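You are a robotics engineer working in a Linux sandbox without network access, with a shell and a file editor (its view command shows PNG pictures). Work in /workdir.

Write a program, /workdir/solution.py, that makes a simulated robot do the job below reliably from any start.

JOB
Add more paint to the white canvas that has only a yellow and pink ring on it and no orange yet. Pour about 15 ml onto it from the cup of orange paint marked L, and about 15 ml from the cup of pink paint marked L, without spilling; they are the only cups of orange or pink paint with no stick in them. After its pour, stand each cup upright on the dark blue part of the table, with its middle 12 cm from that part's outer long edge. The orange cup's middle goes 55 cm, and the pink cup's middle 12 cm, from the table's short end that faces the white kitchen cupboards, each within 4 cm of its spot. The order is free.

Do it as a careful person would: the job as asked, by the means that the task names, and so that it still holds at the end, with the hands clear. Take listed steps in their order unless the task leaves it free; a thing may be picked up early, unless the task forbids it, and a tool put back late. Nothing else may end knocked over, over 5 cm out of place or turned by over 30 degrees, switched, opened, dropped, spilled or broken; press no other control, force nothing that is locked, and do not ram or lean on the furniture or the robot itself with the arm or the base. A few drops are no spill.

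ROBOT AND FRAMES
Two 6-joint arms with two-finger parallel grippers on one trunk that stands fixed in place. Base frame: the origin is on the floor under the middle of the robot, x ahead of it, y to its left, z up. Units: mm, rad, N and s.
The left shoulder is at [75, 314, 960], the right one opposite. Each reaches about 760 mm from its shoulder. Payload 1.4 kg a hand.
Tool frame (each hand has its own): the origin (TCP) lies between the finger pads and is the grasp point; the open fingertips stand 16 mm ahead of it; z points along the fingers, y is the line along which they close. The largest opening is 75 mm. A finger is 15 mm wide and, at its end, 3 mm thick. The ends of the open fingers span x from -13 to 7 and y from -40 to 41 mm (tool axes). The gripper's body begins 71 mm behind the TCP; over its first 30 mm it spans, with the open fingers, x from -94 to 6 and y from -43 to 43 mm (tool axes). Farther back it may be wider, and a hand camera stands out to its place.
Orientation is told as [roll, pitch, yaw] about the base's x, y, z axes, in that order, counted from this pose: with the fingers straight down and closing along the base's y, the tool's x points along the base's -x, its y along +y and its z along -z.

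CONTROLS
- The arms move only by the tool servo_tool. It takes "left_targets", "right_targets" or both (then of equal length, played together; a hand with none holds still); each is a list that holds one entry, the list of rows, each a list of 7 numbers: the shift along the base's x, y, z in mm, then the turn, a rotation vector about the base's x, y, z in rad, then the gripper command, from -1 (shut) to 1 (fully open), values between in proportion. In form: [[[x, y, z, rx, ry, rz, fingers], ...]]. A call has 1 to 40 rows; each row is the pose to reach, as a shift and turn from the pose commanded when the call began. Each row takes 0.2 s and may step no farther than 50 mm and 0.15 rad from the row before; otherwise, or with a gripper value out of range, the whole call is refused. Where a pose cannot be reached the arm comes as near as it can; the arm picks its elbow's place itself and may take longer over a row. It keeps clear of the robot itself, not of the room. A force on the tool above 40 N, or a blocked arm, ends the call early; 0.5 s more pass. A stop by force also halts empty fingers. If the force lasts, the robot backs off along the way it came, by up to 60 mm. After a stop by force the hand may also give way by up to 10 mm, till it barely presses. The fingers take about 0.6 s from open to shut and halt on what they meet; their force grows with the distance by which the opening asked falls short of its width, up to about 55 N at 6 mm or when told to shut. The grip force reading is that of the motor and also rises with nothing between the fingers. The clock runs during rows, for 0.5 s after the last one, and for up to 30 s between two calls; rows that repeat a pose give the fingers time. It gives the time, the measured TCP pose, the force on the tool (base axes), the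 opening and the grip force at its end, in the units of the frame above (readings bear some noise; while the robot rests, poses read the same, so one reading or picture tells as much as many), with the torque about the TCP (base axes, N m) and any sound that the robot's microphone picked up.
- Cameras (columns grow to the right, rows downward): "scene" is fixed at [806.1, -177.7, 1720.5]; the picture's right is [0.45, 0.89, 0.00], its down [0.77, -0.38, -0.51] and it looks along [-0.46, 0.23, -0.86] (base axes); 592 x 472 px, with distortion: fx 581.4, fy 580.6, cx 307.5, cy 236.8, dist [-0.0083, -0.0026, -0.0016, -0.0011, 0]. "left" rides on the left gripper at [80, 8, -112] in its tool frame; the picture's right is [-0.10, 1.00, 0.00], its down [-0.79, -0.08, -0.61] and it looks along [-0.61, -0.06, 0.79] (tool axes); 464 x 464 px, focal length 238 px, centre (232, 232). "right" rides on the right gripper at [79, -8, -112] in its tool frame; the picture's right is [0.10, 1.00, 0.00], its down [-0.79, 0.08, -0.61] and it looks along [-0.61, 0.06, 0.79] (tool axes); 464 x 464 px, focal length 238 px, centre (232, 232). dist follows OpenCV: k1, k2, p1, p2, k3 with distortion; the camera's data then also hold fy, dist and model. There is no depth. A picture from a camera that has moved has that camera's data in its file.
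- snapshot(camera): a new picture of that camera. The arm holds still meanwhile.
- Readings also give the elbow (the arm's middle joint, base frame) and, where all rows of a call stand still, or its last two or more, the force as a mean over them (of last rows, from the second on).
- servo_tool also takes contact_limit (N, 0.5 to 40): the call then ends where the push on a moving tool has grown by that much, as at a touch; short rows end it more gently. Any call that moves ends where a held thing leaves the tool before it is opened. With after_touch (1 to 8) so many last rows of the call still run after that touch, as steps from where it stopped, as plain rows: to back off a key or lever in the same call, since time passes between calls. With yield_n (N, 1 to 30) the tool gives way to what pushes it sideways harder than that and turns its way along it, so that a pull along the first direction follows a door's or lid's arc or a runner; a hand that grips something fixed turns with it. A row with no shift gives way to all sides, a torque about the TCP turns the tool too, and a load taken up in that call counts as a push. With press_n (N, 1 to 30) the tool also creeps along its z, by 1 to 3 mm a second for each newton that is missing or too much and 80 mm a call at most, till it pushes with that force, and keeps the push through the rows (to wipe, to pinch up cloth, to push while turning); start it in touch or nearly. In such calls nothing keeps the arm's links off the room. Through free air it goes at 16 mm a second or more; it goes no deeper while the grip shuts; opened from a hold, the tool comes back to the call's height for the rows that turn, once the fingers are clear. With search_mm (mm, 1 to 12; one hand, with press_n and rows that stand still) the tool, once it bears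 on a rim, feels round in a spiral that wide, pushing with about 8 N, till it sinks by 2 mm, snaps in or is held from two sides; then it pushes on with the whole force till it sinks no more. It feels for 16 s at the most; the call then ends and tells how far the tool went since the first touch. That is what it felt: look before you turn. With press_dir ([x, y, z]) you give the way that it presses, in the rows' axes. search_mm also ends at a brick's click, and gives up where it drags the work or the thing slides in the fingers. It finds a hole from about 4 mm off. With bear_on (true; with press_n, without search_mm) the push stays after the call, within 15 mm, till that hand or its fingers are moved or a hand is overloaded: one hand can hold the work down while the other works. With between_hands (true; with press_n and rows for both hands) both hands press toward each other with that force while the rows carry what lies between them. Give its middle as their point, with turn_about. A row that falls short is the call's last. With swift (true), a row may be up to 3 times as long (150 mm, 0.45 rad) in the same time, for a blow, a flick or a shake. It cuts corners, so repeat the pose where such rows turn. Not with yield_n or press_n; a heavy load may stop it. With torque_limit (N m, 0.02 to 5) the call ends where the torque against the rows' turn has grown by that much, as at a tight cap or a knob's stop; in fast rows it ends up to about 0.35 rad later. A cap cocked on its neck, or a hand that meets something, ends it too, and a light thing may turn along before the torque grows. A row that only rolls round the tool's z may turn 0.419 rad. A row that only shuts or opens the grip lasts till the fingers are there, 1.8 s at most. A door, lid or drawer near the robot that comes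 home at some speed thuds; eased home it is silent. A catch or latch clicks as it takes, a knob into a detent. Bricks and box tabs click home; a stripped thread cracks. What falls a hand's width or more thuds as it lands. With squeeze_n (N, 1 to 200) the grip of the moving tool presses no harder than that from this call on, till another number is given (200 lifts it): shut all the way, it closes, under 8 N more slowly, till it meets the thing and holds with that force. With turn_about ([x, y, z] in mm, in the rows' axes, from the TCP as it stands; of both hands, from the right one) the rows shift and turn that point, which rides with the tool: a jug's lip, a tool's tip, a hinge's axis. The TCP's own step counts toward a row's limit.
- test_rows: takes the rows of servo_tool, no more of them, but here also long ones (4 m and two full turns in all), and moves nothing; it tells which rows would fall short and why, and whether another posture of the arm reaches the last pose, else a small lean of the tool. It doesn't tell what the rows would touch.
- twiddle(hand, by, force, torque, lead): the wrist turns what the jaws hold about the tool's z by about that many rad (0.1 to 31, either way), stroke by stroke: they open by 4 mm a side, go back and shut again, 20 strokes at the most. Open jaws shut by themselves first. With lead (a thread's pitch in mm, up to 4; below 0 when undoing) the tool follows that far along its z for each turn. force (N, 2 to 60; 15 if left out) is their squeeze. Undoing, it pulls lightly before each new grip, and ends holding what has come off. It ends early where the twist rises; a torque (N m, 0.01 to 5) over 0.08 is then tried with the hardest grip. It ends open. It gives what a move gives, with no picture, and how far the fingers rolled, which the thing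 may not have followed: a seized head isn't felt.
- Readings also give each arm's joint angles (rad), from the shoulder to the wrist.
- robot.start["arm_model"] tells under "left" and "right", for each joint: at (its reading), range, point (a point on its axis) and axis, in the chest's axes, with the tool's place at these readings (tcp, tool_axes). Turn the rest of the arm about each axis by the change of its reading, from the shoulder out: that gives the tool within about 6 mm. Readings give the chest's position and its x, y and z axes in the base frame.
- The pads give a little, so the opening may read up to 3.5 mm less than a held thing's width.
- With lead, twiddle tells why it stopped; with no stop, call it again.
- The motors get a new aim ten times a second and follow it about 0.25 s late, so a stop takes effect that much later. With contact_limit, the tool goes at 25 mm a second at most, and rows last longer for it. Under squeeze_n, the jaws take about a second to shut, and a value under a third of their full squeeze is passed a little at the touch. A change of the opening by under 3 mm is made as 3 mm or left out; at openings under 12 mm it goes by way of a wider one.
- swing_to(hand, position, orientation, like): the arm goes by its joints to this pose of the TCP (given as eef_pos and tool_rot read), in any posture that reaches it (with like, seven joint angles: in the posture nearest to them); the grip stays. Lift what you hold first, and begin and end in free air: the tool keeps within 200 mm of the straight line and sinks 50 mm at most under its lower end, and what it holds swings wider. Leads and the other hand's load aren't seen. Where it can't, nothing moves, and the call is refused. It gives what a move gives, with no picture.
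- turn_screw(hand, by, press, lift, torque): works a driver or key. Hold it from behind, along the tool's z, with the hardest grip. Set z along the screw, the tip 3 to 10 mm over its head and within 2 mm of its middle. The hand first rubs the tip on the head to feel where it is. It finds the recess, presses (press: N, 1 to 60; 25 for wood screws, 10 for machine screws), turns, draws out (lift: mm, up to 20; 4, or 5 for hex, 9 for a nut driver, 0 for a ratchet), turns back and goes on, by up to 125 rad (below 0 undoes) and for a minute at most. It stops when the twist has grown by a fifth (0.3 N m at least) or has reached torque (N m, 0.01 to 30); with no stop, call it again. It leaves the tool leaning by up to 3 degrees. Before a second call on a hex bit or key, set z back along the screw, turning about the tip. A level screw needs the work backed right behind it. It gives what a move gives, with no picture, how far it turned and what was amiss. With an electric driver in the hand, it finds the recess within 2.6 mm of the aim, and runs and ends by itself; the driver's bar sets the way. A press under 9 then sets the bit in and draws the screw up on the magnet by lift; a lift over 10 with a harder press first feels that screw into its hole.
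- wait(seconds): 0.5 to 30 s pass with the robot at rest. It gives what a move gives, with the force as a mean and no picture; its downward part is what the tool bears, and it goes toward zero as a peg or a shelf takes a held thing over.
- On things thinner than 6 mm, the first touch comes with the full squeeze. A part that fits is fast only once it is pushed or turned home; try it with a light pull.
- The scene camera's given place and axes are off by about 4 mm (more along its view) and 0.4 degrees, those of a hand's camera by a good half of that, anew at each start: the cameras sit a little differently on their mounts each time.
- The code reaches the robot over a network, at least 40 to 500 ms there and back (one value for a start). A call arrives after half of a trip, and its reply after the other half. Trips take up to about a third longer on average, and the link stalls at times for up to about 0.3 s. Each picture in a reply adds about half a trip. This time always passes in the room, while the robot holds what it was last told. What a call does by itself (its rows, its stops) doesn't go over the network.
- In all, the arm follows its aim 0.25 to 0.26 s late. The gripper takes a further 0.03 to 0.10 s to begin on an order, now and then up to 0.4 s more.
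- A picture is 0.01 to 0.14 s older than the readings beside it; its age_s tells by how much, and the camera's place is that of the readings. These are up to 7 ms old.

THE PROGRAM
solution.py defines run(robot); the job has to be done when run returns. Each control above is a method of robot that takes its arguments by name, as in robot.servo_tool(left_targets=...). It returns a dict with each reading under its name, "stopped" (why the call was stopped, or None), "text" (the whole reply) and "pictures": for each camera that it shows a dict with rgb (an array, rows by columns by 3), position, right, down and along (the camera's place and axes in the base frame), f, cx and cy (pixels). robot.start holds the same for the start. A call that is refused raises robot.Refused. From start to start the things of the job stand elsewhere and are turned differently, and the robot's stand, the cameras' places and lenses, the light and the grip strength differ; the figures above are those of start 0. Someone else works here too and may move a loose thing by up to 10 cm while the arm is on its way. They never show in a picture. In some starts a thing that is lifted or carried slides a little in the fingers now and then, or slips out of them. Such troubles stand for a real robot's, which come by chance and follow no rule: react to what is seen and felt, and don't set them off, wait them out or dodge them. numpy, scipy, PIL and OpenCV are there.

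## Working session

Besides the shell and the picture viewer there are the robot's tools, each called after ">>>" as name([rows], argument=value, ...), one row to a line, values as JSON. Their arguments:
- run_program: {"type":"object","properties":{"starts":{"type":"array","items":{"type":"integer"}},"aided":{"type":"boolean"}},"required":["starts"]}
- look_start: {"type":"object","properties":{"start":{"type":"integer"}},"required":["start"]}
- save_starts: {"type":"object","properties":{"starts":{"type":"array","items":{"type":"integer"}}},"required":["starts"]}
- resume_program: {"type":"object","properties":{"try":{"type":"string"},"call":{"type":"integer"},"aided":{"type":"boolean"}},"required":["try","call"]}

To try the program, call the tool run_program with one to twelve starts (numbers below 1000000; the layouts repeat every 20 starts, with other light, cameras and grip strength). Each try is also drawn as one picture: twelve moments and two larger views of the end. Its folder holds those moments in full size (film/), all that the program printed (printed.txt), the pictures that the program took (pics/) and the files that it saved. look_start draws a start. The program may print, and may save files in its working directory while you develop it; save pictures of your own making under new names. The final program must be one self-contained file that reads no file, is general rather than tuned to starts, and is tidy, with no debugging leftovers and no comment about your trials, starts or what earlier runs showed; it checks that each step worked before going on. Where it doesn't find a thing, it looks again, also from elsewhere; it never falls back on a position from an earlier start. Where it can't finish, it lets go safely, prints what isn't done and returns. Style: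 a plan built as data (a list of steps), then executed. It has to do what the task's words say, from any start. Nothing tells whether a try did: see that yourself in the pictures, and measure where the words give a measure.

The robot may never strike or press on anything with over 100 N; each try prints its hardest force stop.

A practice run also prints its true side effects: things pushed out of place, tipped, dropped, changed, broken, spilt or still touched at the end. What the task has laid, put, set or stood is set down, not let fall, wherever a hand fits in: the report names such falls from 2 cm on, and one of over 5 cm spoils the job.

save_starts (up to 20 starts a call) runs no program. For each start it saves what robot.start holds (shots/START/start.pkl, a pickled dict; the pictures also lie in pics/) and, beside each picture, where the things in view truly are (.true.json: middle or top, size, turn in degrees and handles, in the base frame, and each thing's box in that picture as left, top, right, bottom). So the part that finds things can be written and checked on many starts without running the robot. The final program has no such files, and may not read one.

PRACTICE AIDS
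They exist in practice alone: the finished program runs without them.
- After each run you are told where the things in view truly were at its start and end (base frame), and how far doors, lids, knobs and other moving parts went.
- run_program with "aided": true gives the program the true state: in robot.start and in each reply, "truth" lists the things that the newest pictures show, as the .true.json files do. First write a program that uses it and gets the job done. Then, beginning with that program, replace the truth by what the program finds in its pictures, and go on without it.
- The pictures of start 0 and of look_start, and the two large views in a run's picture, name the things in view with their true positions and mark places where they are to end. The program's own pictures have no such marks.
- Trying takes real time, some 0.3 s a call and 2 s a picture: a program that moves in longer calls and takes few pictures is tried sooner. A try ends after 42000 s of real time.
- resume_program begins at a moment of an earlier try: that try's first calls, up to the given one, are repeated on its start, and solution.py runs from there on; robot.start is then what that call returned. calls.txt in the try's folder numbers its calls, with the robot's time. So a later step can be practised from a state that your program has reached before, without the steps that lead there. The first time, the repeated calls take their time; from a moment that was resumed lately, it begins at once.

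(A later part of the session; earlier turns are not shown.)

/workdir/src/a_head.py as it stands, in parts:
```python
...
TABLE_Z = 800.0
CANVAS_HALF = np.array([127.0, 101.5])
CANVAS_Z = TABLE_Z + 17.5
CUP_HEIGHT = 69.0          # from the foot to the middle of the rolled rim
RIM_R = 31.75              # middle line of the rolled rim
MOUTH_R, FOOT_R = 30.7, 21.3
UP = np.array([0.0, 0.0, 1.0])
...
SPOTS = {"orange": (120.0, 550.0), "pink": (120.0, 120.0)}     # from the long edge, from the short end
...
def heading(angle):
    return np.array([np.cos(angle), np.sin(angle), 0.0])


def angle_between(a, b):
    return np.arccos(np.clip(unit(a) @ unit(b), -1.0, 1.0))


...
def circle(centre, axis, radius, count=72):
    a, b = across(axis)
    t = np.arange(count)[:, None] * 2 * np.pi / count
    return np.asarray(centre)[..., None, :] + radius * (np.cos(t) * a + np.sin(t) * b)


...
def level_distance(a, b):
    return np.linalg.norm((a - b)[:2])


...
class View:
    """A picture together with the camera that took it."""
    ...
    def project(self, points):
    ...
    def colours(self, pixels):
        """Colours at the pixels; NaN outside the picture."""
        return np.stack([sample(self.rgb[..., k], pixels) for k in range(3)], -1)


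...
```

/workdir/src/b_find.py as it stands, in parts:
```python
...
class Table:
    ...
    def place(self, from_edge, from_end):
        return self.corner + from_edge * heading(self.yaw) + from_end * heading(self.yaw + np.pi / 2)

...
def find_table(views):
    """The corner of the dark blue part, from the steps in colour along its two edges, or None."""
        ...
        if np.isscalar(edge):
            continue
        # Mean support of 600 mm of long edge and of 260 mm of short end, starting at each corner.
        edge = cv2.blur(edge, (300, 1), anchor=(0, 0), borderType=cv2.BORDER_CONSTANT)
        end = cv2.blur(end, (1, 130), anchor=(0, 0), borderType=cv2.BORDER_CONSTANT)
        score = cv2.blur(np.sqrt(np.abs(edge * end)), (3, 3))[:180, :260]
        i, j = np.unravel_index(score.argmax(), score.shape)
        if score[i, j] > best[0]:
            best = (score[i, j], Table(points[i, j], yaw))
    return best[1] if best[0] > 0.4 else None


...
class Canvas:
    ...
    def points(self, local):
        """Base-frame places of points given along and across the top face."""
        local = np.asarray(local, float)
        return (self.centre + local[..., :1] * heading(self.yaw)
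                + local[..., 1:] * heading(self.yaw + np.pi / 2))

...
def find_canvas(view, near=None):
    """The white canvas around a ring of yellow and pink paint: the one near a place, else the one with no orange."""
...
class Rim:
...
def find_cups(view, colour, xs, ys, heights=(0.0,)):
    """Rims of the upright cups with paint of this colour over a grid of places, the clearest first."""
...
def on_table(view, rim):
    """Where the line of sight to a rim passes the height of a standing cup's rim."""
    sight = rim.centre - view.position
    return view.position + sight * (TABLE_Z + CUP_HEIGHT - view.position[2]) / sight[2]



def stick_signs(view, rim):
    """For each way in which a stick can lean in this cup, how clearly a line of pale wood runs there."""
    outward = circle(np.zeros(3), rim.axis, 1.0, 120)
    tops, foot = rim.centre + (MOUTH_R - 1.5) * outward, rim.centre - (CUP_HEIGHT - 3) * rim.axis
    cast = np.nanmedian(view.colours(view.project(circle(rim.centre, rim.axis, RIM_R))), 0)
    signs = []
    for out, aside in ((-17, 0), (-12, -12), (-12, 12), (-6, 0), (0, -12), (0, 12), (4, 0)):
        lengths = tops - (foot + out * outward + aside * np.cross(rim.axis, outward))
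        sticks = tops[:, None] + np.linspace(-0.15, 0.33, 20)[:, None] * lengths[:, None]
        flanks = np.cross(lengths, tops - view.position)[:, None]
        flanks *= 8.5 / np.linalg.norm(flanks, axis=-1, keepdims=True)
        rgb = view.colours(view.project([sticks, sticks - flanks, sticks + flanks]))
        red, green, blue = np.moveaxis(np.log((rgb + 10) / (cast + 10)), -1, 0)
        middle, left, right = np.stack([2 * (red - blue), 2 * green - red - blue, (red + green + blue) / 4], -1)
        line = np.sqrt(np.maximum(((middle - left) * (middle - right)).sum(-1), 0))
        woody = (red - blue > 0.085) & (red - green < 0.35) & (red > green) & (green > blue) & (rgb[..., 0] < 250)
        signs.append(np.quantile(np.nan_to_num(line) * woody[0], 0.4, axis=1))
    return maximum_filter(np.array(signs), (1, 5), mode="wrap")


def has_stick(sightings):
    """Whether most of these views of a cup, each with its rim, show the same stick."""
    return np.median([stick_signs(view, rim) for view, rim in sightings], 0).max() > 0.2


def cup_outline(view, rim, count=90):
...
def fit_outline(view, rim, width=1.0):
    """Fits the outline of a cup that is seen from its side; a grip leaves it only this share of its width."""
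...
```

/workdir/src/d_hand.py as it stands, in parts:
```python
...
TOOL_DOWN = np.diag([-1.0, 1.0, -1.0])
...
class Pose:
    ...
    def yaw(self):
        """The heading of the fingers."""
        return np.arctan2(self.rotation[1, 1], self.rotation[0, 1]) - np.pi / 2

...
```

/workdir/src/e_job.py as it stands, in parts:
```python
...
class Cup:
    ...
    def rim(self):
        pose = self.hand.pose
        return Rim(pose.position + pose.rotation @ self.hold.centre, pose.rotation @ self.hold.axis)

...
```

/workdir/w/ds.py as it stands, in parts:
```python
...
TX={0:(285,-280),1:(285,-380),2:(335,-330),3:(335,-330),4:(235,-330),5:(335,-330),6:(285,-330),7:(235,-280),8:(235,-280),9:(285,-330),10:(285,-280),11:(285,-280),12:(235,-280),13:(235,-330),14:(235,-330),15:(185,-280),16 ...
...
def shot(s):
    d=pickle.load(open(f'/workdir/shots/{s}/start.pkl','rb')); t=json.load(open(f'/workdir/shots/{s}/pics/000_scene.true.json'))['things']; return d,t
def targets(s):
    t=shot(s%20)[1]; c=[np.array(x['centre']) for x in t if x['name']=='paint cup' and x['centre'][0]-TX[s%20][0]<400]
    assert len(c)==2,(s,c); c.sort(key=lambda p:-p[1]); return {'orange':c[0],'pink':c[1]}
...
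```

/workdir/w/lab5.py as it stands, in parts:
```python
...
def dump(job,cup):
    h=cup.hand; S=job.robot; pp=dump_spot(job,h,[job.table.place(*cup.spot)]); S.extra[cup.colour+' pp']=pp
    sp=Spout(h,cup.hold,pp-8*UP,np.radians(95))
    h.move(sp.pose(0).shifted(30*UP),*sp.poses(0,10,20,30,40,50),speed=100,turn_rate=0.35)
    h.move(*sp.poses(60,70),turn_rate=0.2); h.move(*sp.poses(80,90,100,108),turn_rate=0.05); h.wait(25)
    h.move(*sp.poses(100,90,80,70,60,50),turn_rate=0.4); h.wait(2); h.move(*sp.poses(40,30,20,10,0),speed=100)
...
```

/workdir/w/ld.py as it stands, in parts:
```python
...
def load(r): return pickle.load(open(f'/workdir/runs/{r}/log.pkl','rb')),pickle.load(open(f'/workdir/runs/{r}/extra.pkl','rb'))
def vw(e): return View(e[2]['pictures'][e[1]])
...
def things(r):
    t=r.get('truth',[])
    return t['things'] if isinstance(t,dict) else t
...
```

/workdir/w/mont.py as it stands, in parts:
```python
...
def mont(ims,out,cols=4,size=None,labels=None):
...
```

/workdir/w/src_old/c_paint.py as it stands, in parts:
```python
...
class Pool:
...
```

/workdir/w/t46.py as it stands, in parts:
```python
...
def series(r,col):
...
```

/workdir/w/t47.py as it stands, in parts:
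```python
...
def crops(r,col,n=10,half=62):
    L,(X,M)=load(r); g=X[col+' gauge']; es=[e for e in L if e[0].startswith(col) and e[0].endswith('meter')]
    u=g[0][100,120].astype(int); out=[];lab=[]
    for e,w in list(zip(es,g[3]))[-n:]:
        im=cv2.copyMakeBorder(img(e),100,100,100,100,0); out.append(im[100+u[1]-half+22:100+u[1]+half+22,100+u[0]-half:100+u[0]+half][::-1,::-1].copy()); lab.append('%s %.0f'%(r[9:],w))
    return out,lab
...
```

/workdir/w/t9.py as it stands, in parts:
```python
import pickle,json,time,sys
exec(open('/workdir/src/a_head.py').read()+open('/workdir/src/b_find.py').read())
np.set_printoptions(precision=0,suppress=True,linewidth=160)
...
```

```bash
cd /workdir && python3 - <<'E'
import re
p='src/b_find.py'; s=open(p).read()
old=s[s.index("\n\n\n\ndef stick_signs"):s.index("def has_stick")]
new='''


def stick_signs(view, rim):
    """For each way in which a stick can lean in this cup, how clearly a line of pale wood runs there."""
    outward = circle(np.zeros(3), rim.axis, 1.0, 120)
    tops, foot = rim.centre + (MOUTH_R - 1.5) * outward, rim.centre - (CUP_HEIGHT - 3) * rim.axis
    sights = (tops - view.position) / np.linalg.norm(tops - view.position, axis=1, keepdims=True)
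    cast = np.nanmedian(view.colours(view.project(circle(rim.centre, rim.axis, RIM_R))), 0)
    signs = []
    for out, aside in ((-17, 0), (-12, -12), (-12, 12), (-6, 0), (0, -12), (0, 12), (4, 0)):
        lengths = tops - (foot + out * outward + aside * np.cross(rim.axis, outward))
        sticks = tops[:, None] + np.linspace(-0.15, 0.33, 20)[:, None] * lengths[:, None]
        seen_length = np.linalg.norm(np.cross(lengths, sights), axis=1)
        flanks = (8.5 * np.cross(lengths, sights) / seen_length[:, None])[:, None]
        rgb = view.colours(view.project([sticks, sticks - flanks, sticks + flanks]))
        red, green, blue = np.moveaxis(np.log((rgb + 10) / (cast + 10)), -1, 0)
        middle, left, right = np.stack([2 * (red - blue), 2 * green - red - blue, (red + green + blue) / 4], -1)
        line = np.sqrt(np.maximum(((middle - left) * (middle - right)).sum(-1), 0))
        woody = (red - blue > 0.085) & (red - blue < 0.45) & (red > green) & (green > blue) & (rgb[..., 0] < 250)
        signs.append(np.quantile(np.nan_to_num(line) * woody[0], 0.4, axis=1) * (seen_length > 22))
    return maximum_filter(np.array(signs), (1, 5), mode="wrap")


'''
s=s.replace(old,new); open(p,'w').write(s)
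E
cd w; python3 t52.py; cat > t54.py <<'E'
from ds import *
from multiprocessing import Pool
def f(s):
    d,t=shot(s); V=View(d['pictures']['scene']); T=find_table([V])
    if T is None: return s,None
    c=np.array([*TX[s%20],800.]); out=[T.corner[:2]-c[:2],np.degrees(T.yaw)]
    for col,p in targets(s).items():
        st=np.arange(-60,61,2.); r=find_cups(V,col,p[0]+st,p[1]+st)
        e=min((on_table(V,x)-p for x in r),key=lambda e:np.linalg.norm(e[:2]),default=np.full(3,np.nan))[:2]
        out.append(e)
    for col in SPOTS: out.append((T.place(*SPOTS[col])-c-[*SPOTS[col],0])[:2])
    C=find_canvas(V); tc=[x for x in t if 'canvas' in x['name'] and C and level_distance(np.array(x['centre']),C.centre)<50]
    out.append((C.centre-tc[0]['centre'])[:2] if tc else np.full(2,np.nan))
    return s,out
with Pool(8) as P: R=P.map(f,range(80))
pickle.dump(R,open('R54.pkl','wb'))
A=np.array([np.r_[s,o[0],o[1],o[2],o[3],o[4],o[5],o[6]] for s,o in R if o]); print(len(A))
print('s corner yaw | orange cup | pink cup | orange spot | pink spot | canvas'); print(np.nanmean(A,0)); print(np.nanstd(A,0))
print(A[np.argsort(-np.hypot(A[:,8],A[:,9])-np.hypot(A[:,10],A[:,11]))[:10]])
for n,d in (('o',A[:,8:10]-A[:,4:6]),('p',A[:,10:12]-A[:,6:8])): print(n,np.nanmean(d,0),np.nanstd(d,0),np.nanmax(np.hypot(*d.T)))
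E
nproc; time python3 t54.py
```

```text
True [(0, 0), (0, 0), (0, 0), (0, 0), (0, 0), (0, 0), (0, 0), (0, 0), (0, 0), (0, 0), (0, 0), (0, 0), (0, 0), (0, 0), (0, 0), (0, 0), (0, 0), (0, 0), (0, 0), (0, 0), (0, 0), (0, 0), (0, 0), (0, 0), (0, 0), (0, 0)]
False [(34, 0), (44, 38), (44, 40), (45, 44), (47, 39), (47, 46), (48, 44), (48, 42), (49, 45), (49, 47), (49, 49), (50, 48), (50, 47), (51, 48), (52, 0), (52, 45), (52, 41), (52, 0), (53, 39), (54, 42), (54, 40), (55, 25), (56, 55), (58, 52), (58, 34), (58, 39), (59, 26), (63, 56)]
2
79
s corner yaw | orange cup | pink cup | orange spot | pink spot | canvas
[39.7  1.3 13.9  0.  -0.2  1.3 -0.4  1.6  0.9 14.   1.2 14.  -0.2  1.4]
[23.2  7.5 23.6  0.4  6.1  5.1  6.   6.2  7.2 23.4  7.3 23.4  6.6  6.1]
[[ 53.   -8.8 120.   -0.5  -7.2  -6.6  -7.   -4.4  -4.  119.   -7.8 119.   -8.5  -6. ]
 [ 74.   -2.9 116.   -0.5  -0.6  -3.1  -1.6  -3.3   1.9 114.9  -1.8 114.9  -1.   -2. ]
 [ 64.   -1.   92.    0.   -2.6   6.9  -1.6   6.2  -1.   92.   -1.   92.   -3.5   3.5]
 [ 17.   -9.6  85.6  -0.5  -5.1  -1.7  -9.1   0.1  -4.8  84.5  -8.5  84.5  -7.5  -2. ]
 [ 68.   11.   72.    0.    6.2   0.8   6.4   3.1  11.   72.   11.   72.    7.5   4.5]
 [ 46.    3.5  42.5   0.5  -2.2   0.7  -0.4   4.4  -1.3  43.5   2.5  43.5  -1.5   3. ]
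 [ 56.  -27.   12.    0.  -24.5  14.3 -23.5   8.3 -27.   12.  -27.   12.  -28.    9.5]
 [ 10.   13.2  26.6   0.5   6.5   8.    7.1  13.5   8.4  27.6  12.2  27.6   9.   13.5]
 [  0.   -5.   26.    0.   -5.5   2.2  -1.7  -0.9  -5.   26.   -5.   26.   -7.5   2. ]
 [ 70.   -5.   24.    0.   -5.    9.9  -6.8  12.3  -5.   24.   -5.   24.   -4.5  12. ]]
o [ 1.1 12.6] [ 1.8 23.4] 125.58782080139804
p [ 1.6 12.4] [ 2.3 22.9] 123.3580579434231
real	1m26.372s
user	2m27.150s
sys	0m21.340s
```

```bash
cd /workdir/w; cat > t55.py <<'E'
from ds import *
R=dict(pickle.load(open('R54.pkl','rb')))
print(sorted((round(o[0][1]-o[6][1]),s) for s,o in R.items() if o and not np.isnan(o[6][1])))
ims=[];lab=[]
def one(pic,s,found,name):
    V=View(pic); im=np.ascontiguousarray(pic['rgb'][:,:,::-1]); c=np.array([*TX[s%20],800.])
    u=V.project(c).astype(int); K=4
    big=cv2.resize(cv2.copyMakeBorder(im,200,200,200,200,0)[200+u[1]-60:200+u[1]+60,200+u[0]-50:200+u[0]+70],None,fx=K,fy=K,interpolation=cv2.INTER_CUBIC)
    for p,col in ((c,(0,255,0)),(found,(0,0,255))):
        q=(V.project(p)-u+[50,60]+0.5)*K; cv2.circle(big,tuple(q.astype(int)),4,col,-1)
    ims.append(big); lab.append(name)
for s in (10,0,70,46,53,17,64):
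    d,t=shot(s); one(d['pictures']['scene'],s,np.array([*(TX[s%20]+R[s][0]),800]),str(s))
L,_=load('020_start10'); e=[e for e in L if e[1]=='scene'][0]; T=find_table([vw(e)]); one(e[2]['pictures']['scene'],10,T.corner,'run 10')
mont(ims,'o.png',4,(480,480),lab)
E
python3 t55.py
```

```text
[(-3, 42), (-2, 27), (0, 47), (2, 20), (2, 25), (2, 38), (2, 49), (2, 56), (2, 65), (2, 79), (3, 3), (3, 37), (3, 71), (4, 15), (4, 31), (4, 39), (4, 76), (5, 1), (5, 5), (5, 8), (5, 14), (5, 16), (5, 36), (5, 51), (5, 52), (5, 55), (6, 4), (6, 11), (6, 12), (6, 18), (6, 19), (6, 21), (6, 22), (6, 32), (6, 34), (6, 45), (6, 48), (6, 54), (6, 58), (6, 63), (7, 13), (7, 28), (7, 35), (7, 40), (7, 57), (7, 73), (7, 77), (8, 9), (8, 24), (8, 43), (8, 50), (8, 60), (8, 61), (8, 69), (8, 72), (8, 75), (8, 78), (9, 6), (9, 29), (9, 59), (9, 66), (10, 2), (10, 7), (10, 23), (10, 30), (10, 33), (10, 41), (10, 62), (10, 67), (11, 44), (12, 70), (13, 10), (24, 0), (40, 46), (68, 68), (88, 17), (88, 64), (118, 74), (126, 53)]
```

View /workdir/w/o.png

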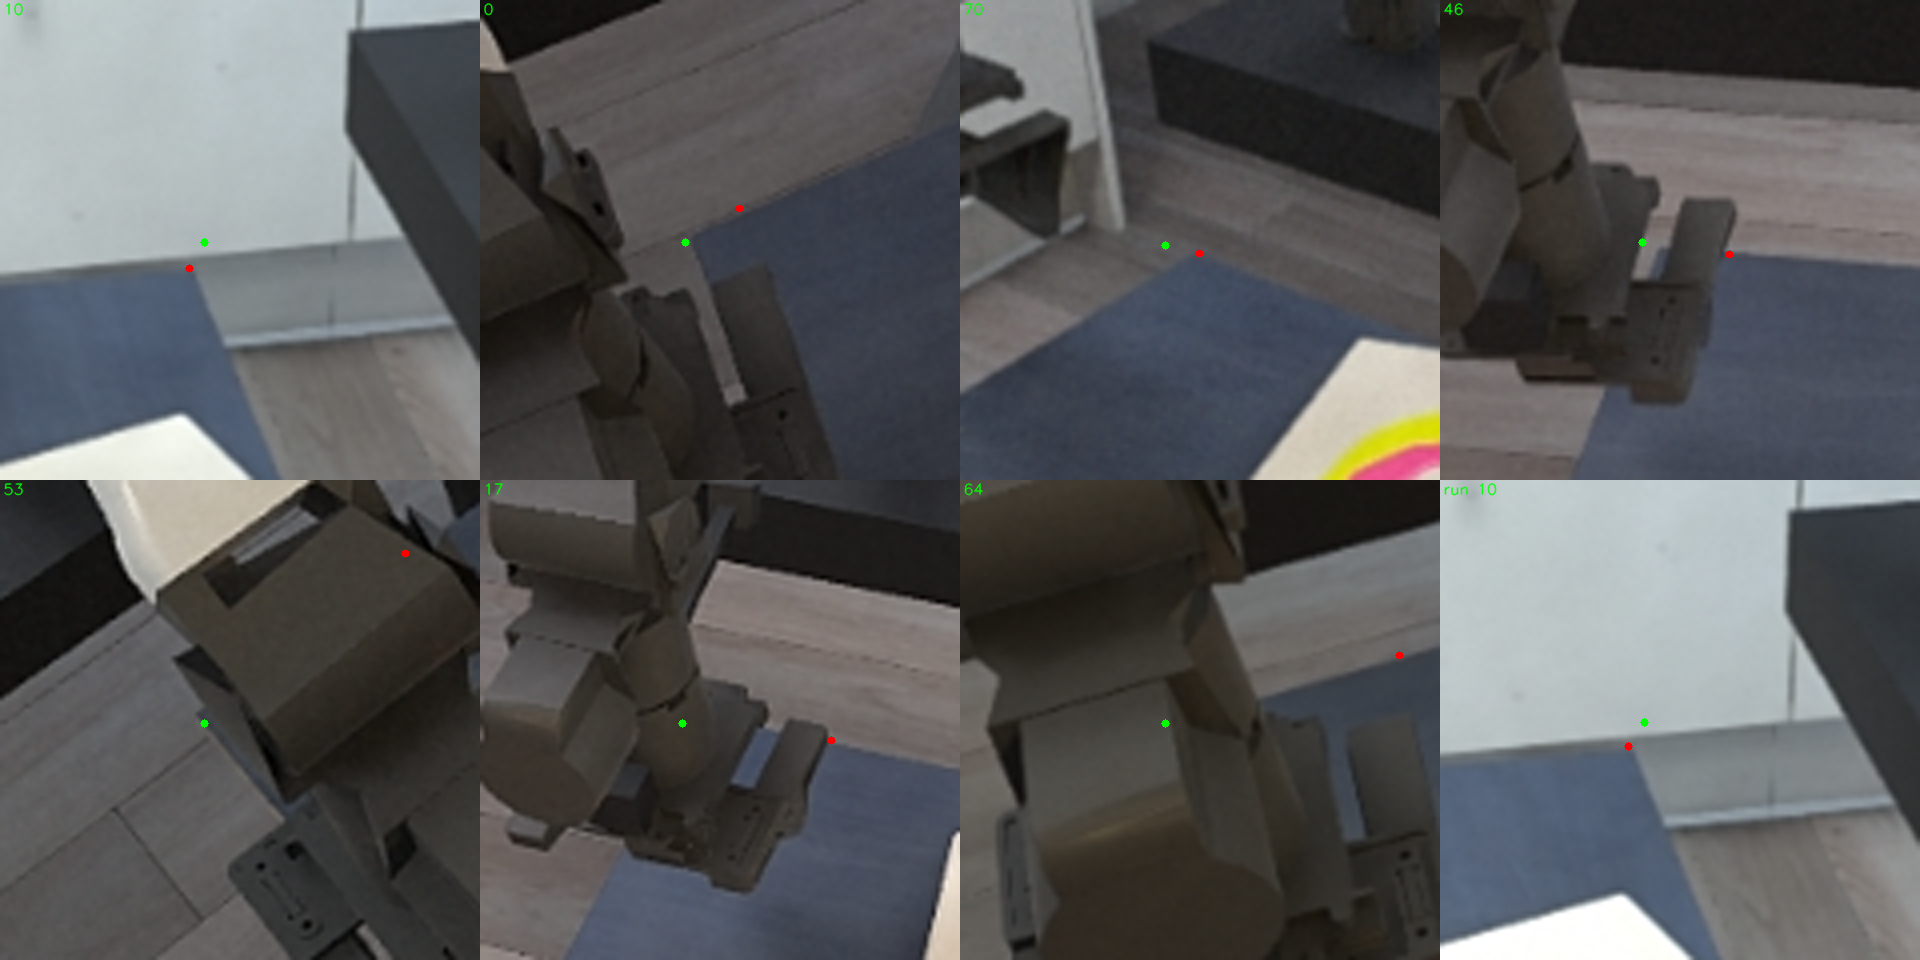

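```bash
cd /workdir/w; python3 - <<'E'
import json
for s in (0,10):
    t=json.load(open(f'/workdir/shots/{s}/pics/000_scene.true.json'))
    print({k:v for k,v in t.items() if k!='things'})
    for x in t['things']:
        if 'table' in x['name'] or 'spot' in x['name'] or 'place' in str(x): print(x)
E
ls ../start0/pics; cat ../runs/020_start10/printed.txt
```

```text
{'time_s': 0.0}
{'time_s': 0.0}
000_left.json
000_left.png
000_right.json
000_right.png
000_scene.json
000_scene.png
Poured about 15 ml of orange paint.
[14, 16, 18, 21, 32, 41, 51, 57, 65, 66, 69, 71] 27
Poured about 15 ml of pink paint.
[16, 22, 25, 25, 26, 28, 31, 38, 38, 38, 38, 39, 40, 42, 44, 47, 49, 51, 53, 54, 56, 57] 29
The orange cup stands 24 mm from its spot.
The pink cup stands 22 mm from its spot.
The job is done.
```

>>> look_start(start=10)

```text
time: 0.0
left_eef_pos: [293.3, 573.1, 888.1]
left_tool_rot: [0.019, -0.007, 0.0]
left_wrist_force: [0.5, -0.7, -0.4]
left_ft_torque: [0.0, 0.01, -0.02]
left_width: 75.1
left_finger_force: 0.1
left_joint angles: [-0.773, 0.478, 0.0, 1.597, 1.049, 1.58, -0.773]
left_elbow: [160.8, 399.0, 1193.9]
right_eef_pos: [397.3, -302.4, 884.5]
right_tool_rot: [-0.005, 0.0, 0.0]
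right_wrist_force: [-1.2, 0.3, -0.4]
right_ft_torque: [0.01, -0.02, -0.01]
right_width: 75.1
right_finger_force: 0.0
right_joint angles: [-0.005, 0.468, 0.0, 1.628, 1.045, 1.576, -0.003]
right_elbow: [198.9, -300.9, 1196.0]
chest position: [0.1, 0.2, 960.0]
chest axes: [[1.0, 0.0, 0.0], [0.0, 1.0, 0.0], [0.0, 0.0, 1.0]]
pictures: runs/021_start10/pics/000_scene.png, runs/021_start10/pics/000_right.png, runs/021_start10/pics/000_left.png
```

View /workdir/runs/021_start10/pics/000_scene.png

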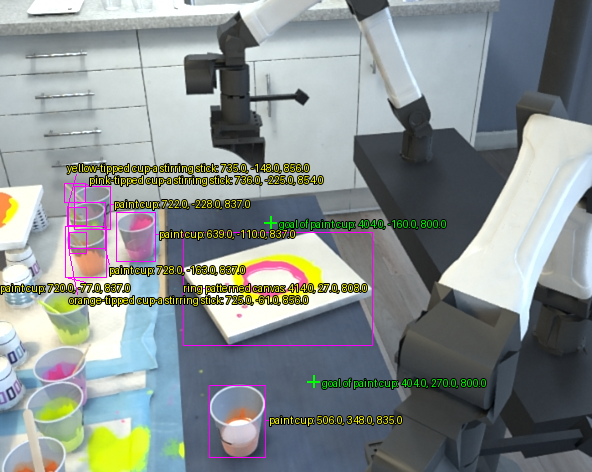

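```bash
cd /workdir/w; cat > t56.py <<'E'
from ds import *
from multiprocessing import Pool
def f(r):
    s=int(r.split('start')[1]); L,(X,M)=load(r); out=[]
    sc=[e for e in L if e[1]=='scene']
    if not sc or 'survey' not in sc[0][0]: return out
    V=vw(sc[0]); T=find_table([V])
    if T is None: return out
    for col in SPOTS:
        p=targets(s)[col]; st=np.arange(-60,61,2.); rr=find_cups(V,col,p[0]+st,p[1]+st)
        if not rr: continue
        es=min((on_table(V,x)-p for x in rr),key=lambda e:np.linalg.norm(e[:2]))[:2]
        ch=[e for e in L if e[0].startswith(col) and e[0].endswith('pick_up/check_hold')]
        sd=[e for e in L if e[0].startswith(col) and e[0].endswith('stand/set_down/check_hold')]
        if len(ch)!=2 or len(sd)!=2: continue
        def rim(e):
            side=e[1]; q=e[3]; R=Rotation.from_euler('xyz',q[side+'_tool_rot']).as_matrix()@TOOL_DOWN; P=Pose(np.array(q[side+'_eef_pos']),R)
            return fit_outline(vw(e),Rim(P.position+21*UP+4*heading(P.yaw()),UP),0.88)
        a,b=rim(ch[0]),rim(sd[1]); goal=np.array(TX[s%20])+SPOTS[col]
        fin=[np.array(x['centre'][:2]) for e in sc[-2:] for x in things(e[2]) if x['name']=='paint cup']; fin=min(fin,key=lambda q:np.linalg.norm(q-goal))
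        cmd=T.place(*SPOTS[col])[:2]
        out.append(np.r_[int(r[:3]),s,col=='pink',es,(a.centre-p)[:2],cmd-goal,b.centre[:2]-cmd,fin-b.centre[:2],fin-goal])
    return out
rs=[r for r in sorted(os.listdir('/workdir/runs')) if r[:3] in('013','014','020') and os.path.exists(f'/workdir/runs/{r}/log.pkl')]
with Pool(2) as P: A=np.array(sum(P.map(f,rs),[]))
print('run s pink | scene-true | arm-true at pick | cmd-goal | reached-cmd | true-arm at set | final'); print(A.round().astype(int)); print(A.mean(0)); print(A.std(0))
new=A[:,-2:]-[1,6.5]+(A[:,5:7]-A[:,3:5]); print('trimmed',new.mean(0),new.std(0),np.hypot(*new.T).max())
new=A[:,-2:]-[1,6.5]; print('plain',new.mean(0),new.std(0),np.hypot(*new.T).max())
E
python3 t56.py
```

```text
run s pink | scene-true | arm-true at pick | cmd-goal | reached-cmd | true-arm at set | final
[[ 13  10   0   6   8   0  -4   8  26   1  -1  -1   3   8  27]
 [ 13  11   1   2   2   0  -6   2   8   3   2   1   3   6  14]
 [ 13  13   0  -4   3  -4   7  -9   9   1   1   1  -7  -7   3]
 [ 13  13   1  -6   2   5   0  -5   9   2   1  -4  -2  -8   8]
 [ 13  14   0   1  -3   6  -3   1   0   4  -2  -7  14  -2  12]
 [ 13  14   1  -2  -5   4  -3   1   0   2   1  -2   0   1   1]
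 [ 13  16   0   2  -1   1   0   1   4   0   0   1   3   2   7]
 [ 13  16   1  -3  -1  -2   4  -3   4   2   1   3  -3   2   2]
 [ 13  17   0  -5  -2  -1   3  -3   5  -1  -1  -1  -6  -6  -3]
 [ 13  17   1  -9   0  -1  -3  -7   5  -3   0   2   1  -8   6]
 [ 13  18   0   5   3   1   2   3   6   0   0   1   0   4   6]
 [ 13  18   1   3   1   3  -9   3   6   1   1  -3   4   1  11]
 [ 13  19   0   2   1   5  -4   5   2  -1   0  -4   5   1   8]
 [ 13  19   1  -2  -3   0   1   2   2   3   1   2  -7   6  -3]
 [ 13   9   0   1   7   4   3   1  10  -1   0   1   0   1  10]
 [ 13   9   1  -3   4   4  -1  -3  10   0   1  -6   1  -9  12]
 [ 14  10   0   6   8   1  -3   8  26   0   1  -7   1   2  27]
 [ 14  10   1   7  13   6   1  12  26  -4  -2  -6  -1   3  23]
 [ 14  11   0   1   4  95 231   5   8   1   2  -1  -4   5   6]
 [ 14  11   1   2   2   1  -8   2   8  -1  -1   2   4   3  11]
 [ 14  12   0   0   8  -3  -4   5   5   0   0   6   0  10   5]
 [ 14  12   1   8   1  -5   2   8   5   2   2   4  -5  15   2]
 [ 14  13   0  -4   3  -4   8  -5  10  -3   1   3  -4  -5   7]
 [ 14  13   1  -6   2   6  -2  -5  10   1   1  -4  -3  -8   8]
 [ 14  14   1  -2  -5   3  -2   1   0   1  -1  -1   2   1   1]
 [ 14  15   0   0  -7   6   7   1  -4   1  -2  -8  17  -6  11]
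 [ 14  15   1   0  -8  -5  -2   1  -4   1  -2   4   2   6  -4]
 [ 14  16   0   2  -2   1   0   1   4  -3   0   7   0   5   4]
 [ 14  16   1  -3  -1  -3   4  -3   4   5   2   2  -5   4   1]
 [ 14  17   0  -5  -2  -1   2  -3   5   3  -2  -4  -5  -4  -2]
 [ 14  17   1  -9   0  -2  -1  -7   5   2   0   0   0  -5   5]
 [ 14  18   0   5   3   0   3   3   6   2  -2   0   0   5   4]
 [ 14  18   1   3   1   4  -8   3   6   2   1  -5   4   0  11]
 [ 14  19   0   2   1   4  -5   5   2   0  -1  -5   6   1   8]
 [ 14  19   1  -2  -3   0   0   2   2  -1   0   4  -7   4  -4]
 [ 14   8   1   9   4   5   2  11   8   1   1  -4  -1   8   8]
 [ 14   9   0   1   7   4   2   1  10   2  -3  -4   1  -1   9]
 [ 14   9   1  -3   4   4  -2  -3  10  -2   0  -3   2  -8  13]
 [ 20  10   0   6   8   2  -3   8  26   8  -4   6   8  22  30]
 [ 20  10   1   7  13   3   5  12  26   6   1  -6   2  12  28]
 [ 20  12   0   0   8  -5  -1   5   5   3   3  -1   1   7   9]
 [ 20  12   1   8   1  -5   8   8   5   3   1  -1   0  11   6]
 [ 20  16   0   2  -2   0  -2   1   4   2   0   0   2   3   6]
 [ 20  16   1  -3  -1  -1   4  -3   4   2   0   2  -5   1  -1]
 [ 20  17   0  -5  -2  -2  -1  -3   5   3   0  -3  -5  -4  -1]
 [ 20  17   1  -9   0   2  -1  -7   5   1  -3  -1   6  -7   8]
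 [ 20  18   0   5   3   0   3   3   6   0  -1   2  -1   5   4]
 [ 20  18   1   3   1   4  -4   3   6   2   1  -4   5   1  12]
 [ 20  19   0   2   1   5  -3   5   2   0   1  -5   5   1   8]]
[15.  14.3  0.5  0.2  1.6  3.   4.4  1.5  7.2  1.  -0.  -0.9  0.6  1.6  7.8]
[ 2.7  3.4  0.5  4.6  4.5 13.7 33.   5.1  7.   2.2  1.3  3.6  4.8  6.4  8. ]
trimmed [3.4 4.2] [14.2 32.6] 247.2395967406464
plain [0.6 1.3] [6.4 8. ] 31.51586901863885
```

```bash
cd /workdir && python3 - <<'E'
p='src/a_head.py'; s=open(p).read()
s=s.replace("CANVAS_HALF = ","BORDER = 6.0               # of bare table between the dark blue cover and the short end\nCANVAS_HALF = ")
open(p,'w').write(s)
p='src/b_find.py'; s=open(p).read()
s=s.replace("Table(points[i, j], yaw))","Table(points[i, j] - BORDER * heading(yaw + np.pi / 2), yaw))")
open(p,'w').write(s)
E
cd w; cat t46.py t47.py t45.py
```

```text
from ds import *
def series(r,col):
    L,(X,M)=load(r)
    if col+' gauge' not in X: return None
    g=X[col+' gauge']; es=[e for e in L if e[0].startswith(col) and e[0].endswith('meter')]; side='left' if es[0][1]=='right' else 'right'
    out=[]
    for e,w in zip(es,g[3]):
        R=Rotation.from_euler('xyz',e[3][side+'_tool_rot']).as_matrix()@TOOL_DOWN
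        t=[x['tilt'] for x in things(e[2]) if x['name']=='paint cup' and x['tilt']>30]
        out.append((np.degrees(angle_between(R@g[6],UP)),t[0] if t else np.nan,w))
    return np.array(out)
if __name__=='__main__':
  P={(8,'pink'):13.4,(9,'orange'):12.8,(9,'pink'):12.8,(10,'orange'):15.6,(11,'pink'):9.3,(12,'orange'):14.1,(12,'pink'):11.3,(13,'pink'):10.7,(14,'pink'):12.4,(15,'orange'):14.5,(16,'orange'):13.1,(16,'pink'):10.2,(17,'orange'):12,(17,'pink'):7.9,(18,'orange'):12.4,(18,'pink'):11.9,(19,'orange'):11,(19,'pink'):10.5}
  REST={(8,'pink'):17,(9,'orange'):13.6,(9,'pink'):16.5,(10,'orange'):13,(11,'pink'):16,(12,'orange'):14.4,(12,'pink'):14.7,(13,'pink'):19,(14,'pink'):14.4,(15,'orange'):13,(16,'orange'):14.6,(16,'pink'):15.4,(17,'orange'):15.3,(17,'pink'):18.7,(18,'orange'):13.7,(18,'pink'):14.3,(19,'orange'):16,(19,'pink'):20}
  for (s,col),v in P.items():
    S=series(('012' if s in(8,12) else '013')+f'_start{s}',col); k=np.argmax(S[:,2]>14)
    print(s,col,'poured',v,'rest',REST[s,col],'read %.1f-%.1f'%(S[k,0],S[-1,0]),' '.join('%.0f:%.0f'%(t,w) for _,t,w in S[k:]))
from ds import *
def crops(r,col,n=10,half=62):
    L,(X,M)=load(r); g=X[col+' gauge']; es=[e for e in L if e[0].startswith(col) and e[0].endswith('meter')]
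    u=g[0][100,120].astype(int); out=[];lab=[]
    for e,w in list(zip(es,g[3]))[-n:]:
        im=cv2.copyMakeBorder(img(e),100,100,100,100,0); out.append(im[100+u[1]-half+22:100+u[1]+half+22,100+u[0]-half:100+u[0]+half][::-1,::-1].copy()); lab.append('%s %.0f'%(r[9:],w))
    return out,lab
if __name__=='__main__':
    I=[];Lb=[]
    for r,c in (('013_start17','pink'),('012_start12','pink'),('013_start19','orange'),('012_start8','pink')):
        a,b=crops(r,c,8); I+=a;Lb+=b
    mont(I,'o.png',8,(248,248),Lb)
from ds import *
def areas(r):
    L,(X,M)=load(r); V=vw([e for e in L if e[1]=='scene'][-1]); out={}
    for col in ('orange','pink'):
        if col+' pp' in X: out[col]=max(puddle(vw(e),X[col+' pp'],col)[0] for e in [e for e in L if e[1]=='scene'][-1:])
    return out
def vol(A): return 25.3*(A/7000)**1.05
if __name__=='__main__':
  for s,rr,tr,tt in [(8,'012',35,None),(9,'013',30,56),(10,'013',13,55),(11,'013',16,None),(12,'012',29,54),(13,'013',19,57),(14,'013',25,None),(15,'013',13,56),(16,'013',30,54),(17,'013',34,53),(18,'013',28,53),(19,'013',36,58)]:
    a=areas(f'{rr}_start{s}'); b=areas(f'014_start{s}')
    f=lambda d:{k:round(float(vol(v)),1) for k,v in d.items()}
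    print(s,'rest',tr,f(a),'total',tt,f(b))
```

```bash
cd /workdir/w; cat > t57.py <<'E'
exec(open('t46.py').read().split("if __name__")[0]); exec(open('t47.py').read().split("if __name__")[0])
for s in (10,12,16,17,18,19):
    for col in SPOTS:
        S=series(f'020_start{s}',col)
        if S is None: continue
        k=max(np.argmax(S[:,2]>14)-1,0); print(s,col,'read %.1f-%.1f'%(S[k,0],S[-1,0]),' '.join('%.0f:%.0f'%(t,w) for _,t,w in S[k:]))
a,b=crops('020_start10','pink',24,70); c,d=crops('020_start10','orange',16,70)
mont(a+c,'o.png',8,(240,240),b+d)
E
python3 t57.py
```

```text
10 orange read 73.5-88.0 66:0 63:14 64:0 64:16 66:0 66:19 68:21 68:32 70:42 70:52 72:58 72:65 74:67 70:69 72:71
10 pink read 66.7-88.4 66:0 68:16 64:22 66:25 67:26 67:26 68:28 70:31 66:38 67:38 67:38 69:39 70:39 70:40 72:42 72:45 74:47 74:49 75:51 76:53 77:55 79:56 79:58
12 orange read 69.4-81.2 67:0 67:18 68:26 69:35 70:42 71:48 72:53 73:58 74:62 75:67 76:70 77:73 78:76
12 pink read 70.5-84.1 68:0 69:18 70:24 71:26 71:33 73:37 74:42 74:46 76:48 77:64 77:50 78:66 79:52 80:65 81:53
16 orange read 67.5-77.6 67:0 69:22 70:36 70:45 71:52 73:57 73:63 75:66 75:69 76:72 77:73
16 pink read 70.3-81.8 69:0 69:22 71:29 71:35 73:41 73:46 74:50 75:55 76:58 77:61 78:64 79:67 80:69
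17 orange read 65.6-76.2 67:0 68:16 69:28 70:38 71:45 72:54 73:61 74:66 75:68 76:72 77:74
17 pink read 66.0-78.2 68:0 68:15 70:29 70:32 72:38 72:44 74:48 74:53 76:56 76:58 78:60 78:61 80:62
18 orange read 70.0-80.0 68:0 69:20 70:30 71:40 71:52 73:56 74:61 75:66 75:70 77:72 77:74
18 pink read 68.8-80.7 68:0 69:22 70:26 71:33 72:38 73:44 74:49 75:54 75:58 77:60 77:64 79:66 79:72
19 orange read 71.2-82.0 67:0 67:21 69:32 69:43 71:51 71:55 73:61 73:66 75:70 75:72 77:75
```

View /workdir/w/o.png

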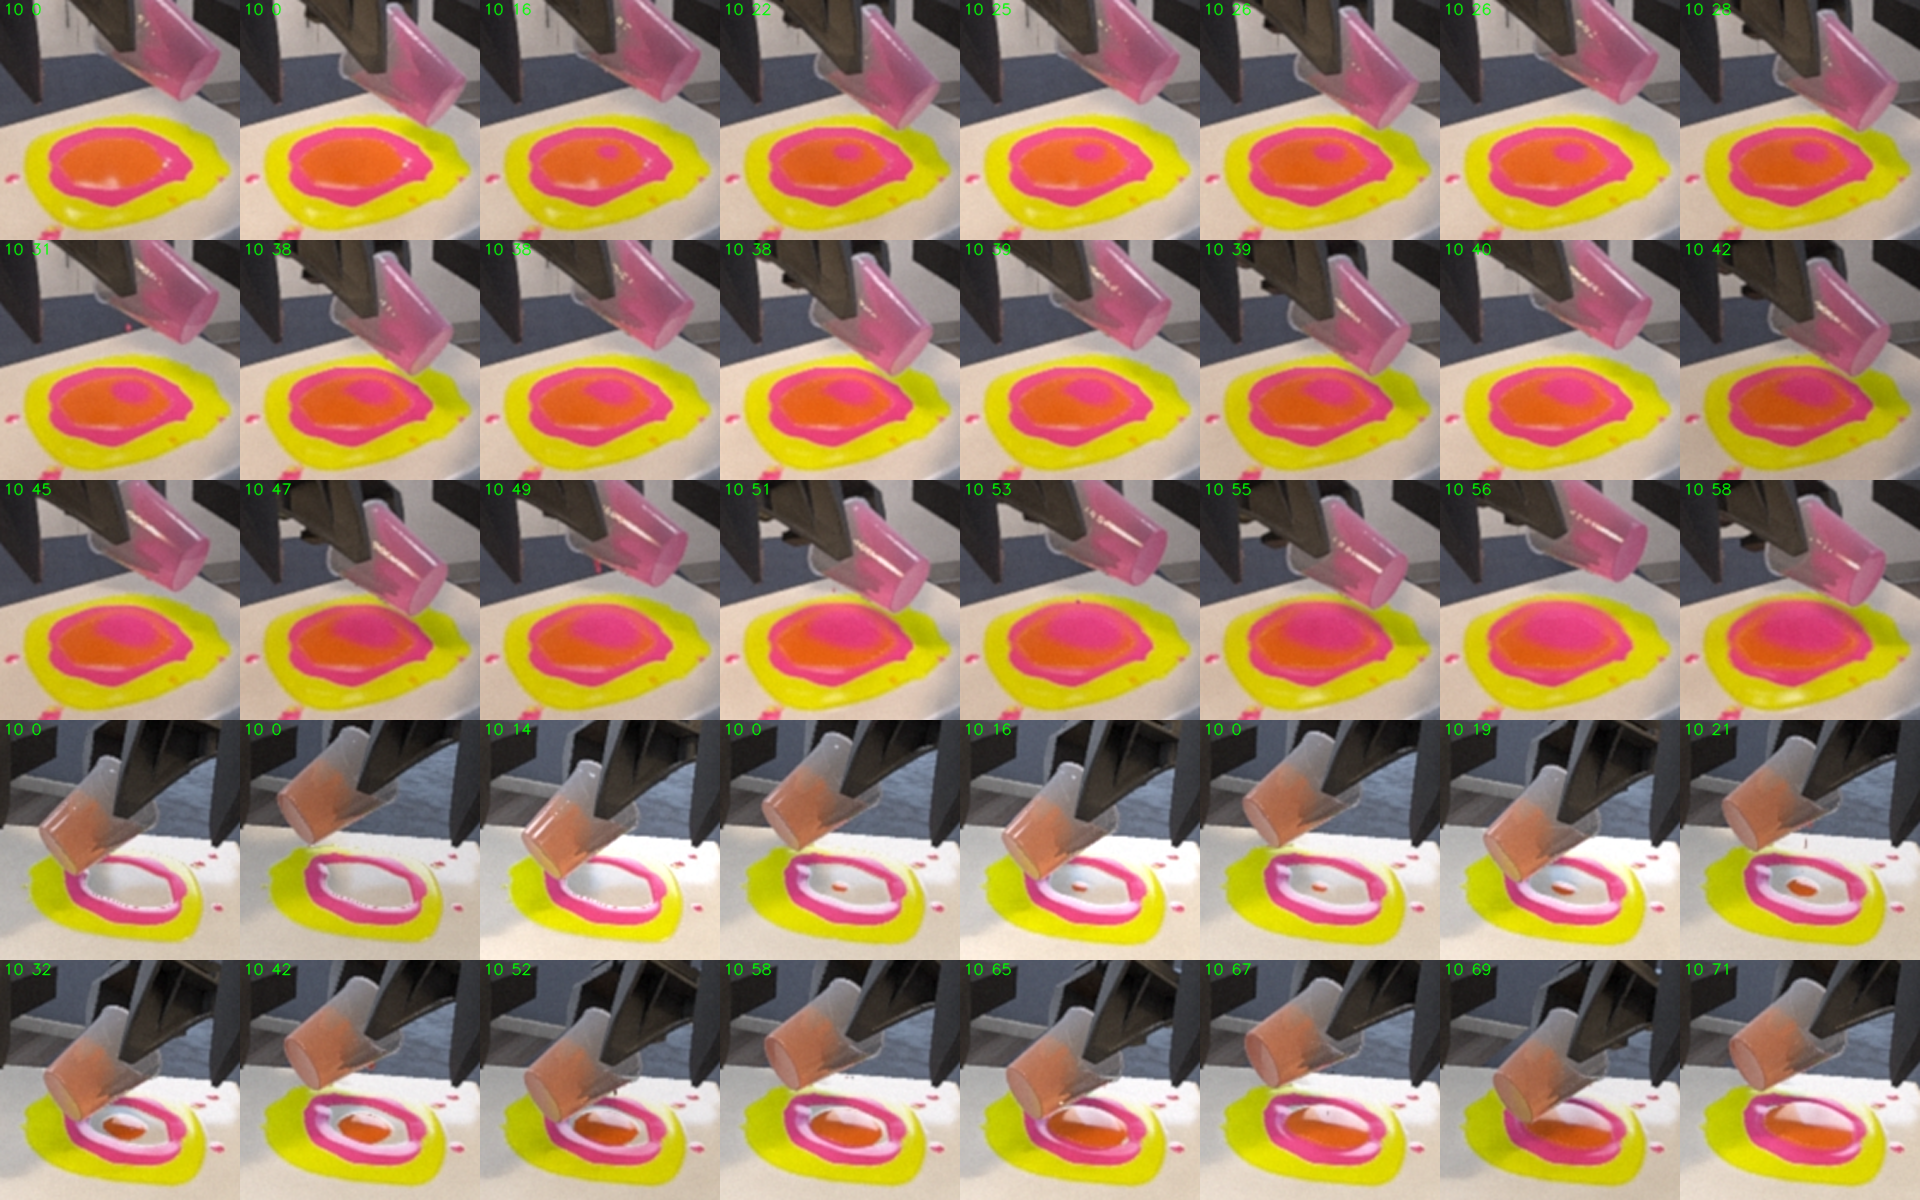

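```bash
cd /workdir/w; cat > t58.py <<'E'
from ds import *
def rel(r,col,show=True):
    L,(X,M)=load(r); out=[]
    es=[e for e in L if e[0].startswith(col) and ('check_hold' in e[0] or 'meter' in e[0])]
    if not es: return
    side=es[0][1]; last=None
    for e in es:
        q=e[3]; R=Rotation.from_euler('xyz',q[side+'_tool_rot']).as_matrix()@TOOL_DOWN; P=np.array(q[side+'_eef_pos'])
        t=[x for x in things(e[2]) if x['name']=='paint cup' and np.linalg.norm(x['centre']-P)<60]
        if not t: continue
        if last is None: print(t[0]) if show else 0; ax=R.T@UP
        last=t[0]
        out.append((q['time'],np.degrees(angle_between(R@ax,UP)),t[0]['tilt'],*(R.T@(t[0]['centre']-P)),q[side+'_width'],q[side+'_finger_force']))
    return np.array(out)
if __name__=='__main__':
  for r in ('020_start10','013_start10'):
    for col in SPOTS:
        A=rel(r,col)
        if A is not None: print(r,col); print(' '.join('%.0f:%.0f'%(a[0],a[1]-a[2]) for a in A)); print(A[[0,1,2,-3,-1]])
E
python3 t58.py
```

```text
{'name': 'paint cup', 'centre': [507.0, 348.0, 836.0], 'size': [62.0, 61.0, 70.0], 'yaw': 92.0, 'tilt': 1, 'foot_top_z': [800.0, 872.0]}
020_start10 orange
36:-1 39:-0 50:6 53:7 63:6 73:6 77:11 80:12 84:11 88:11 92:11 95:12 99:13 102:13 106:12 110:13 114:13 117:13 121:16 125:17 128:17 132:16 136:16 139:17 143:17 147:17 150:17 154:17 158:17 162:17 165:21 169:21 258:-12 264:-6
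[[ 36.1   0.    1.   19.6   1.3  23.6  52.   13.3]
 [ 38.9   1.8   2.   20.7   0.4  23.5  52.7   5.7]
 [ 50.4  54.9  49.    0.7  12.5  20.2  52.7   4.5]
 [169.   93.2  72.   -8.3   4.8  16.7  52.7   4.7]
 [263.6   3.7  10.    9.6   4.   22.1  52.    4.4]]
{'name': 'paint cup', 'centre': [638.0, -107.0, 837.0], 'size': [62.0, 61.0, 70.0], 'yaw': 169.0, 'tilt': 1, 'foot_top_z': [802.0, 873.0]}
020_start10 pink
303:-1 306:0 317:-0 321:-0 330:-0 340:1 344:0 347:-0 351:-0 355:1 358:0 362:1 366:-0 370:5 373:4 377:4 381:5 384:5 388:4 392:9 395:9 399:9 403:9 406:9 410:10 414:9 418:10 421:9 425:10 429:10 432:10 436:9 440:9 444:9 530:-9 536:3
[[303.2   0.    1.   10.7   0.3   4.6  50.3   9.3]
 [305.9   2.2   2.   11.4   1.1   4.9  50.3   9.1]
 [317.2  50.   50.   13.4  -0.3   8.5  50.3   9.2]
 [443.5  88.4  79.    9.6  -3.3   9.5  50.    8.1]
 [535.7   7.    4.    7.3  -0.2  -0.3  50.    7.9]]
{'name': 'paint cup', 'centre': [506.0, 346.0, 835.0], 'size': [62.0, 61.0, 70.0], 'yaw': 91.0, 'tilt': 0, 'foot_top_z': [800.0, 871.0]}
013_start10 orange
21:0 24:-0 35:5 38:5 46:5 53:6 57:6 61:6 64:6 68:6 72:6 75:6 79:6 83:6 86:6 90:7 94:6 98:6 101:7 105:7 109:6 112:7 116:7 120:6 123:6 127:7 131:7 217:2 222:3
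[[ 21.4   0.    0.   14.7  -0.5  23.1  51.7  11.5]
 [ 24.    1.8   2.   14.9  -1.   24.1  52.7   5.9]
 [ 35.4  54.3  49.   -5.2  11.4  19.3  52.7   4.9]
 [130.7  84.5  78.   -7.7   5.2  13.5  52.7   5.3]
 [222.1   3.6   1.   12.7   1.2  21.7  52.4   4.6]]
```

```bash
cd /workdir/w; cat > t59.py <<'E'
from ds import *
ims=[];lab=[]
for r,col in (('020_start10','orange'),('020_start10','pink'),('020_start17','orange')):
    L,(X,M)=load(r); es=[e for e in L if e[0].startswith(col) and 'check_hold' in e[0]]
    for e in [es[1],es[2],es[-3],es[-2],es[-1]]:
        ims.append(img(e)[60:330,100:370][::-1,::-1].copy()); lab.append('%s %s %.0f'%(r[9:],e[0].split('/')[-2],e[3]['time']))
mont(ims,'o.png',5,(390,390),lab)
E
python3 t59.py
```

```text
(no output)
```

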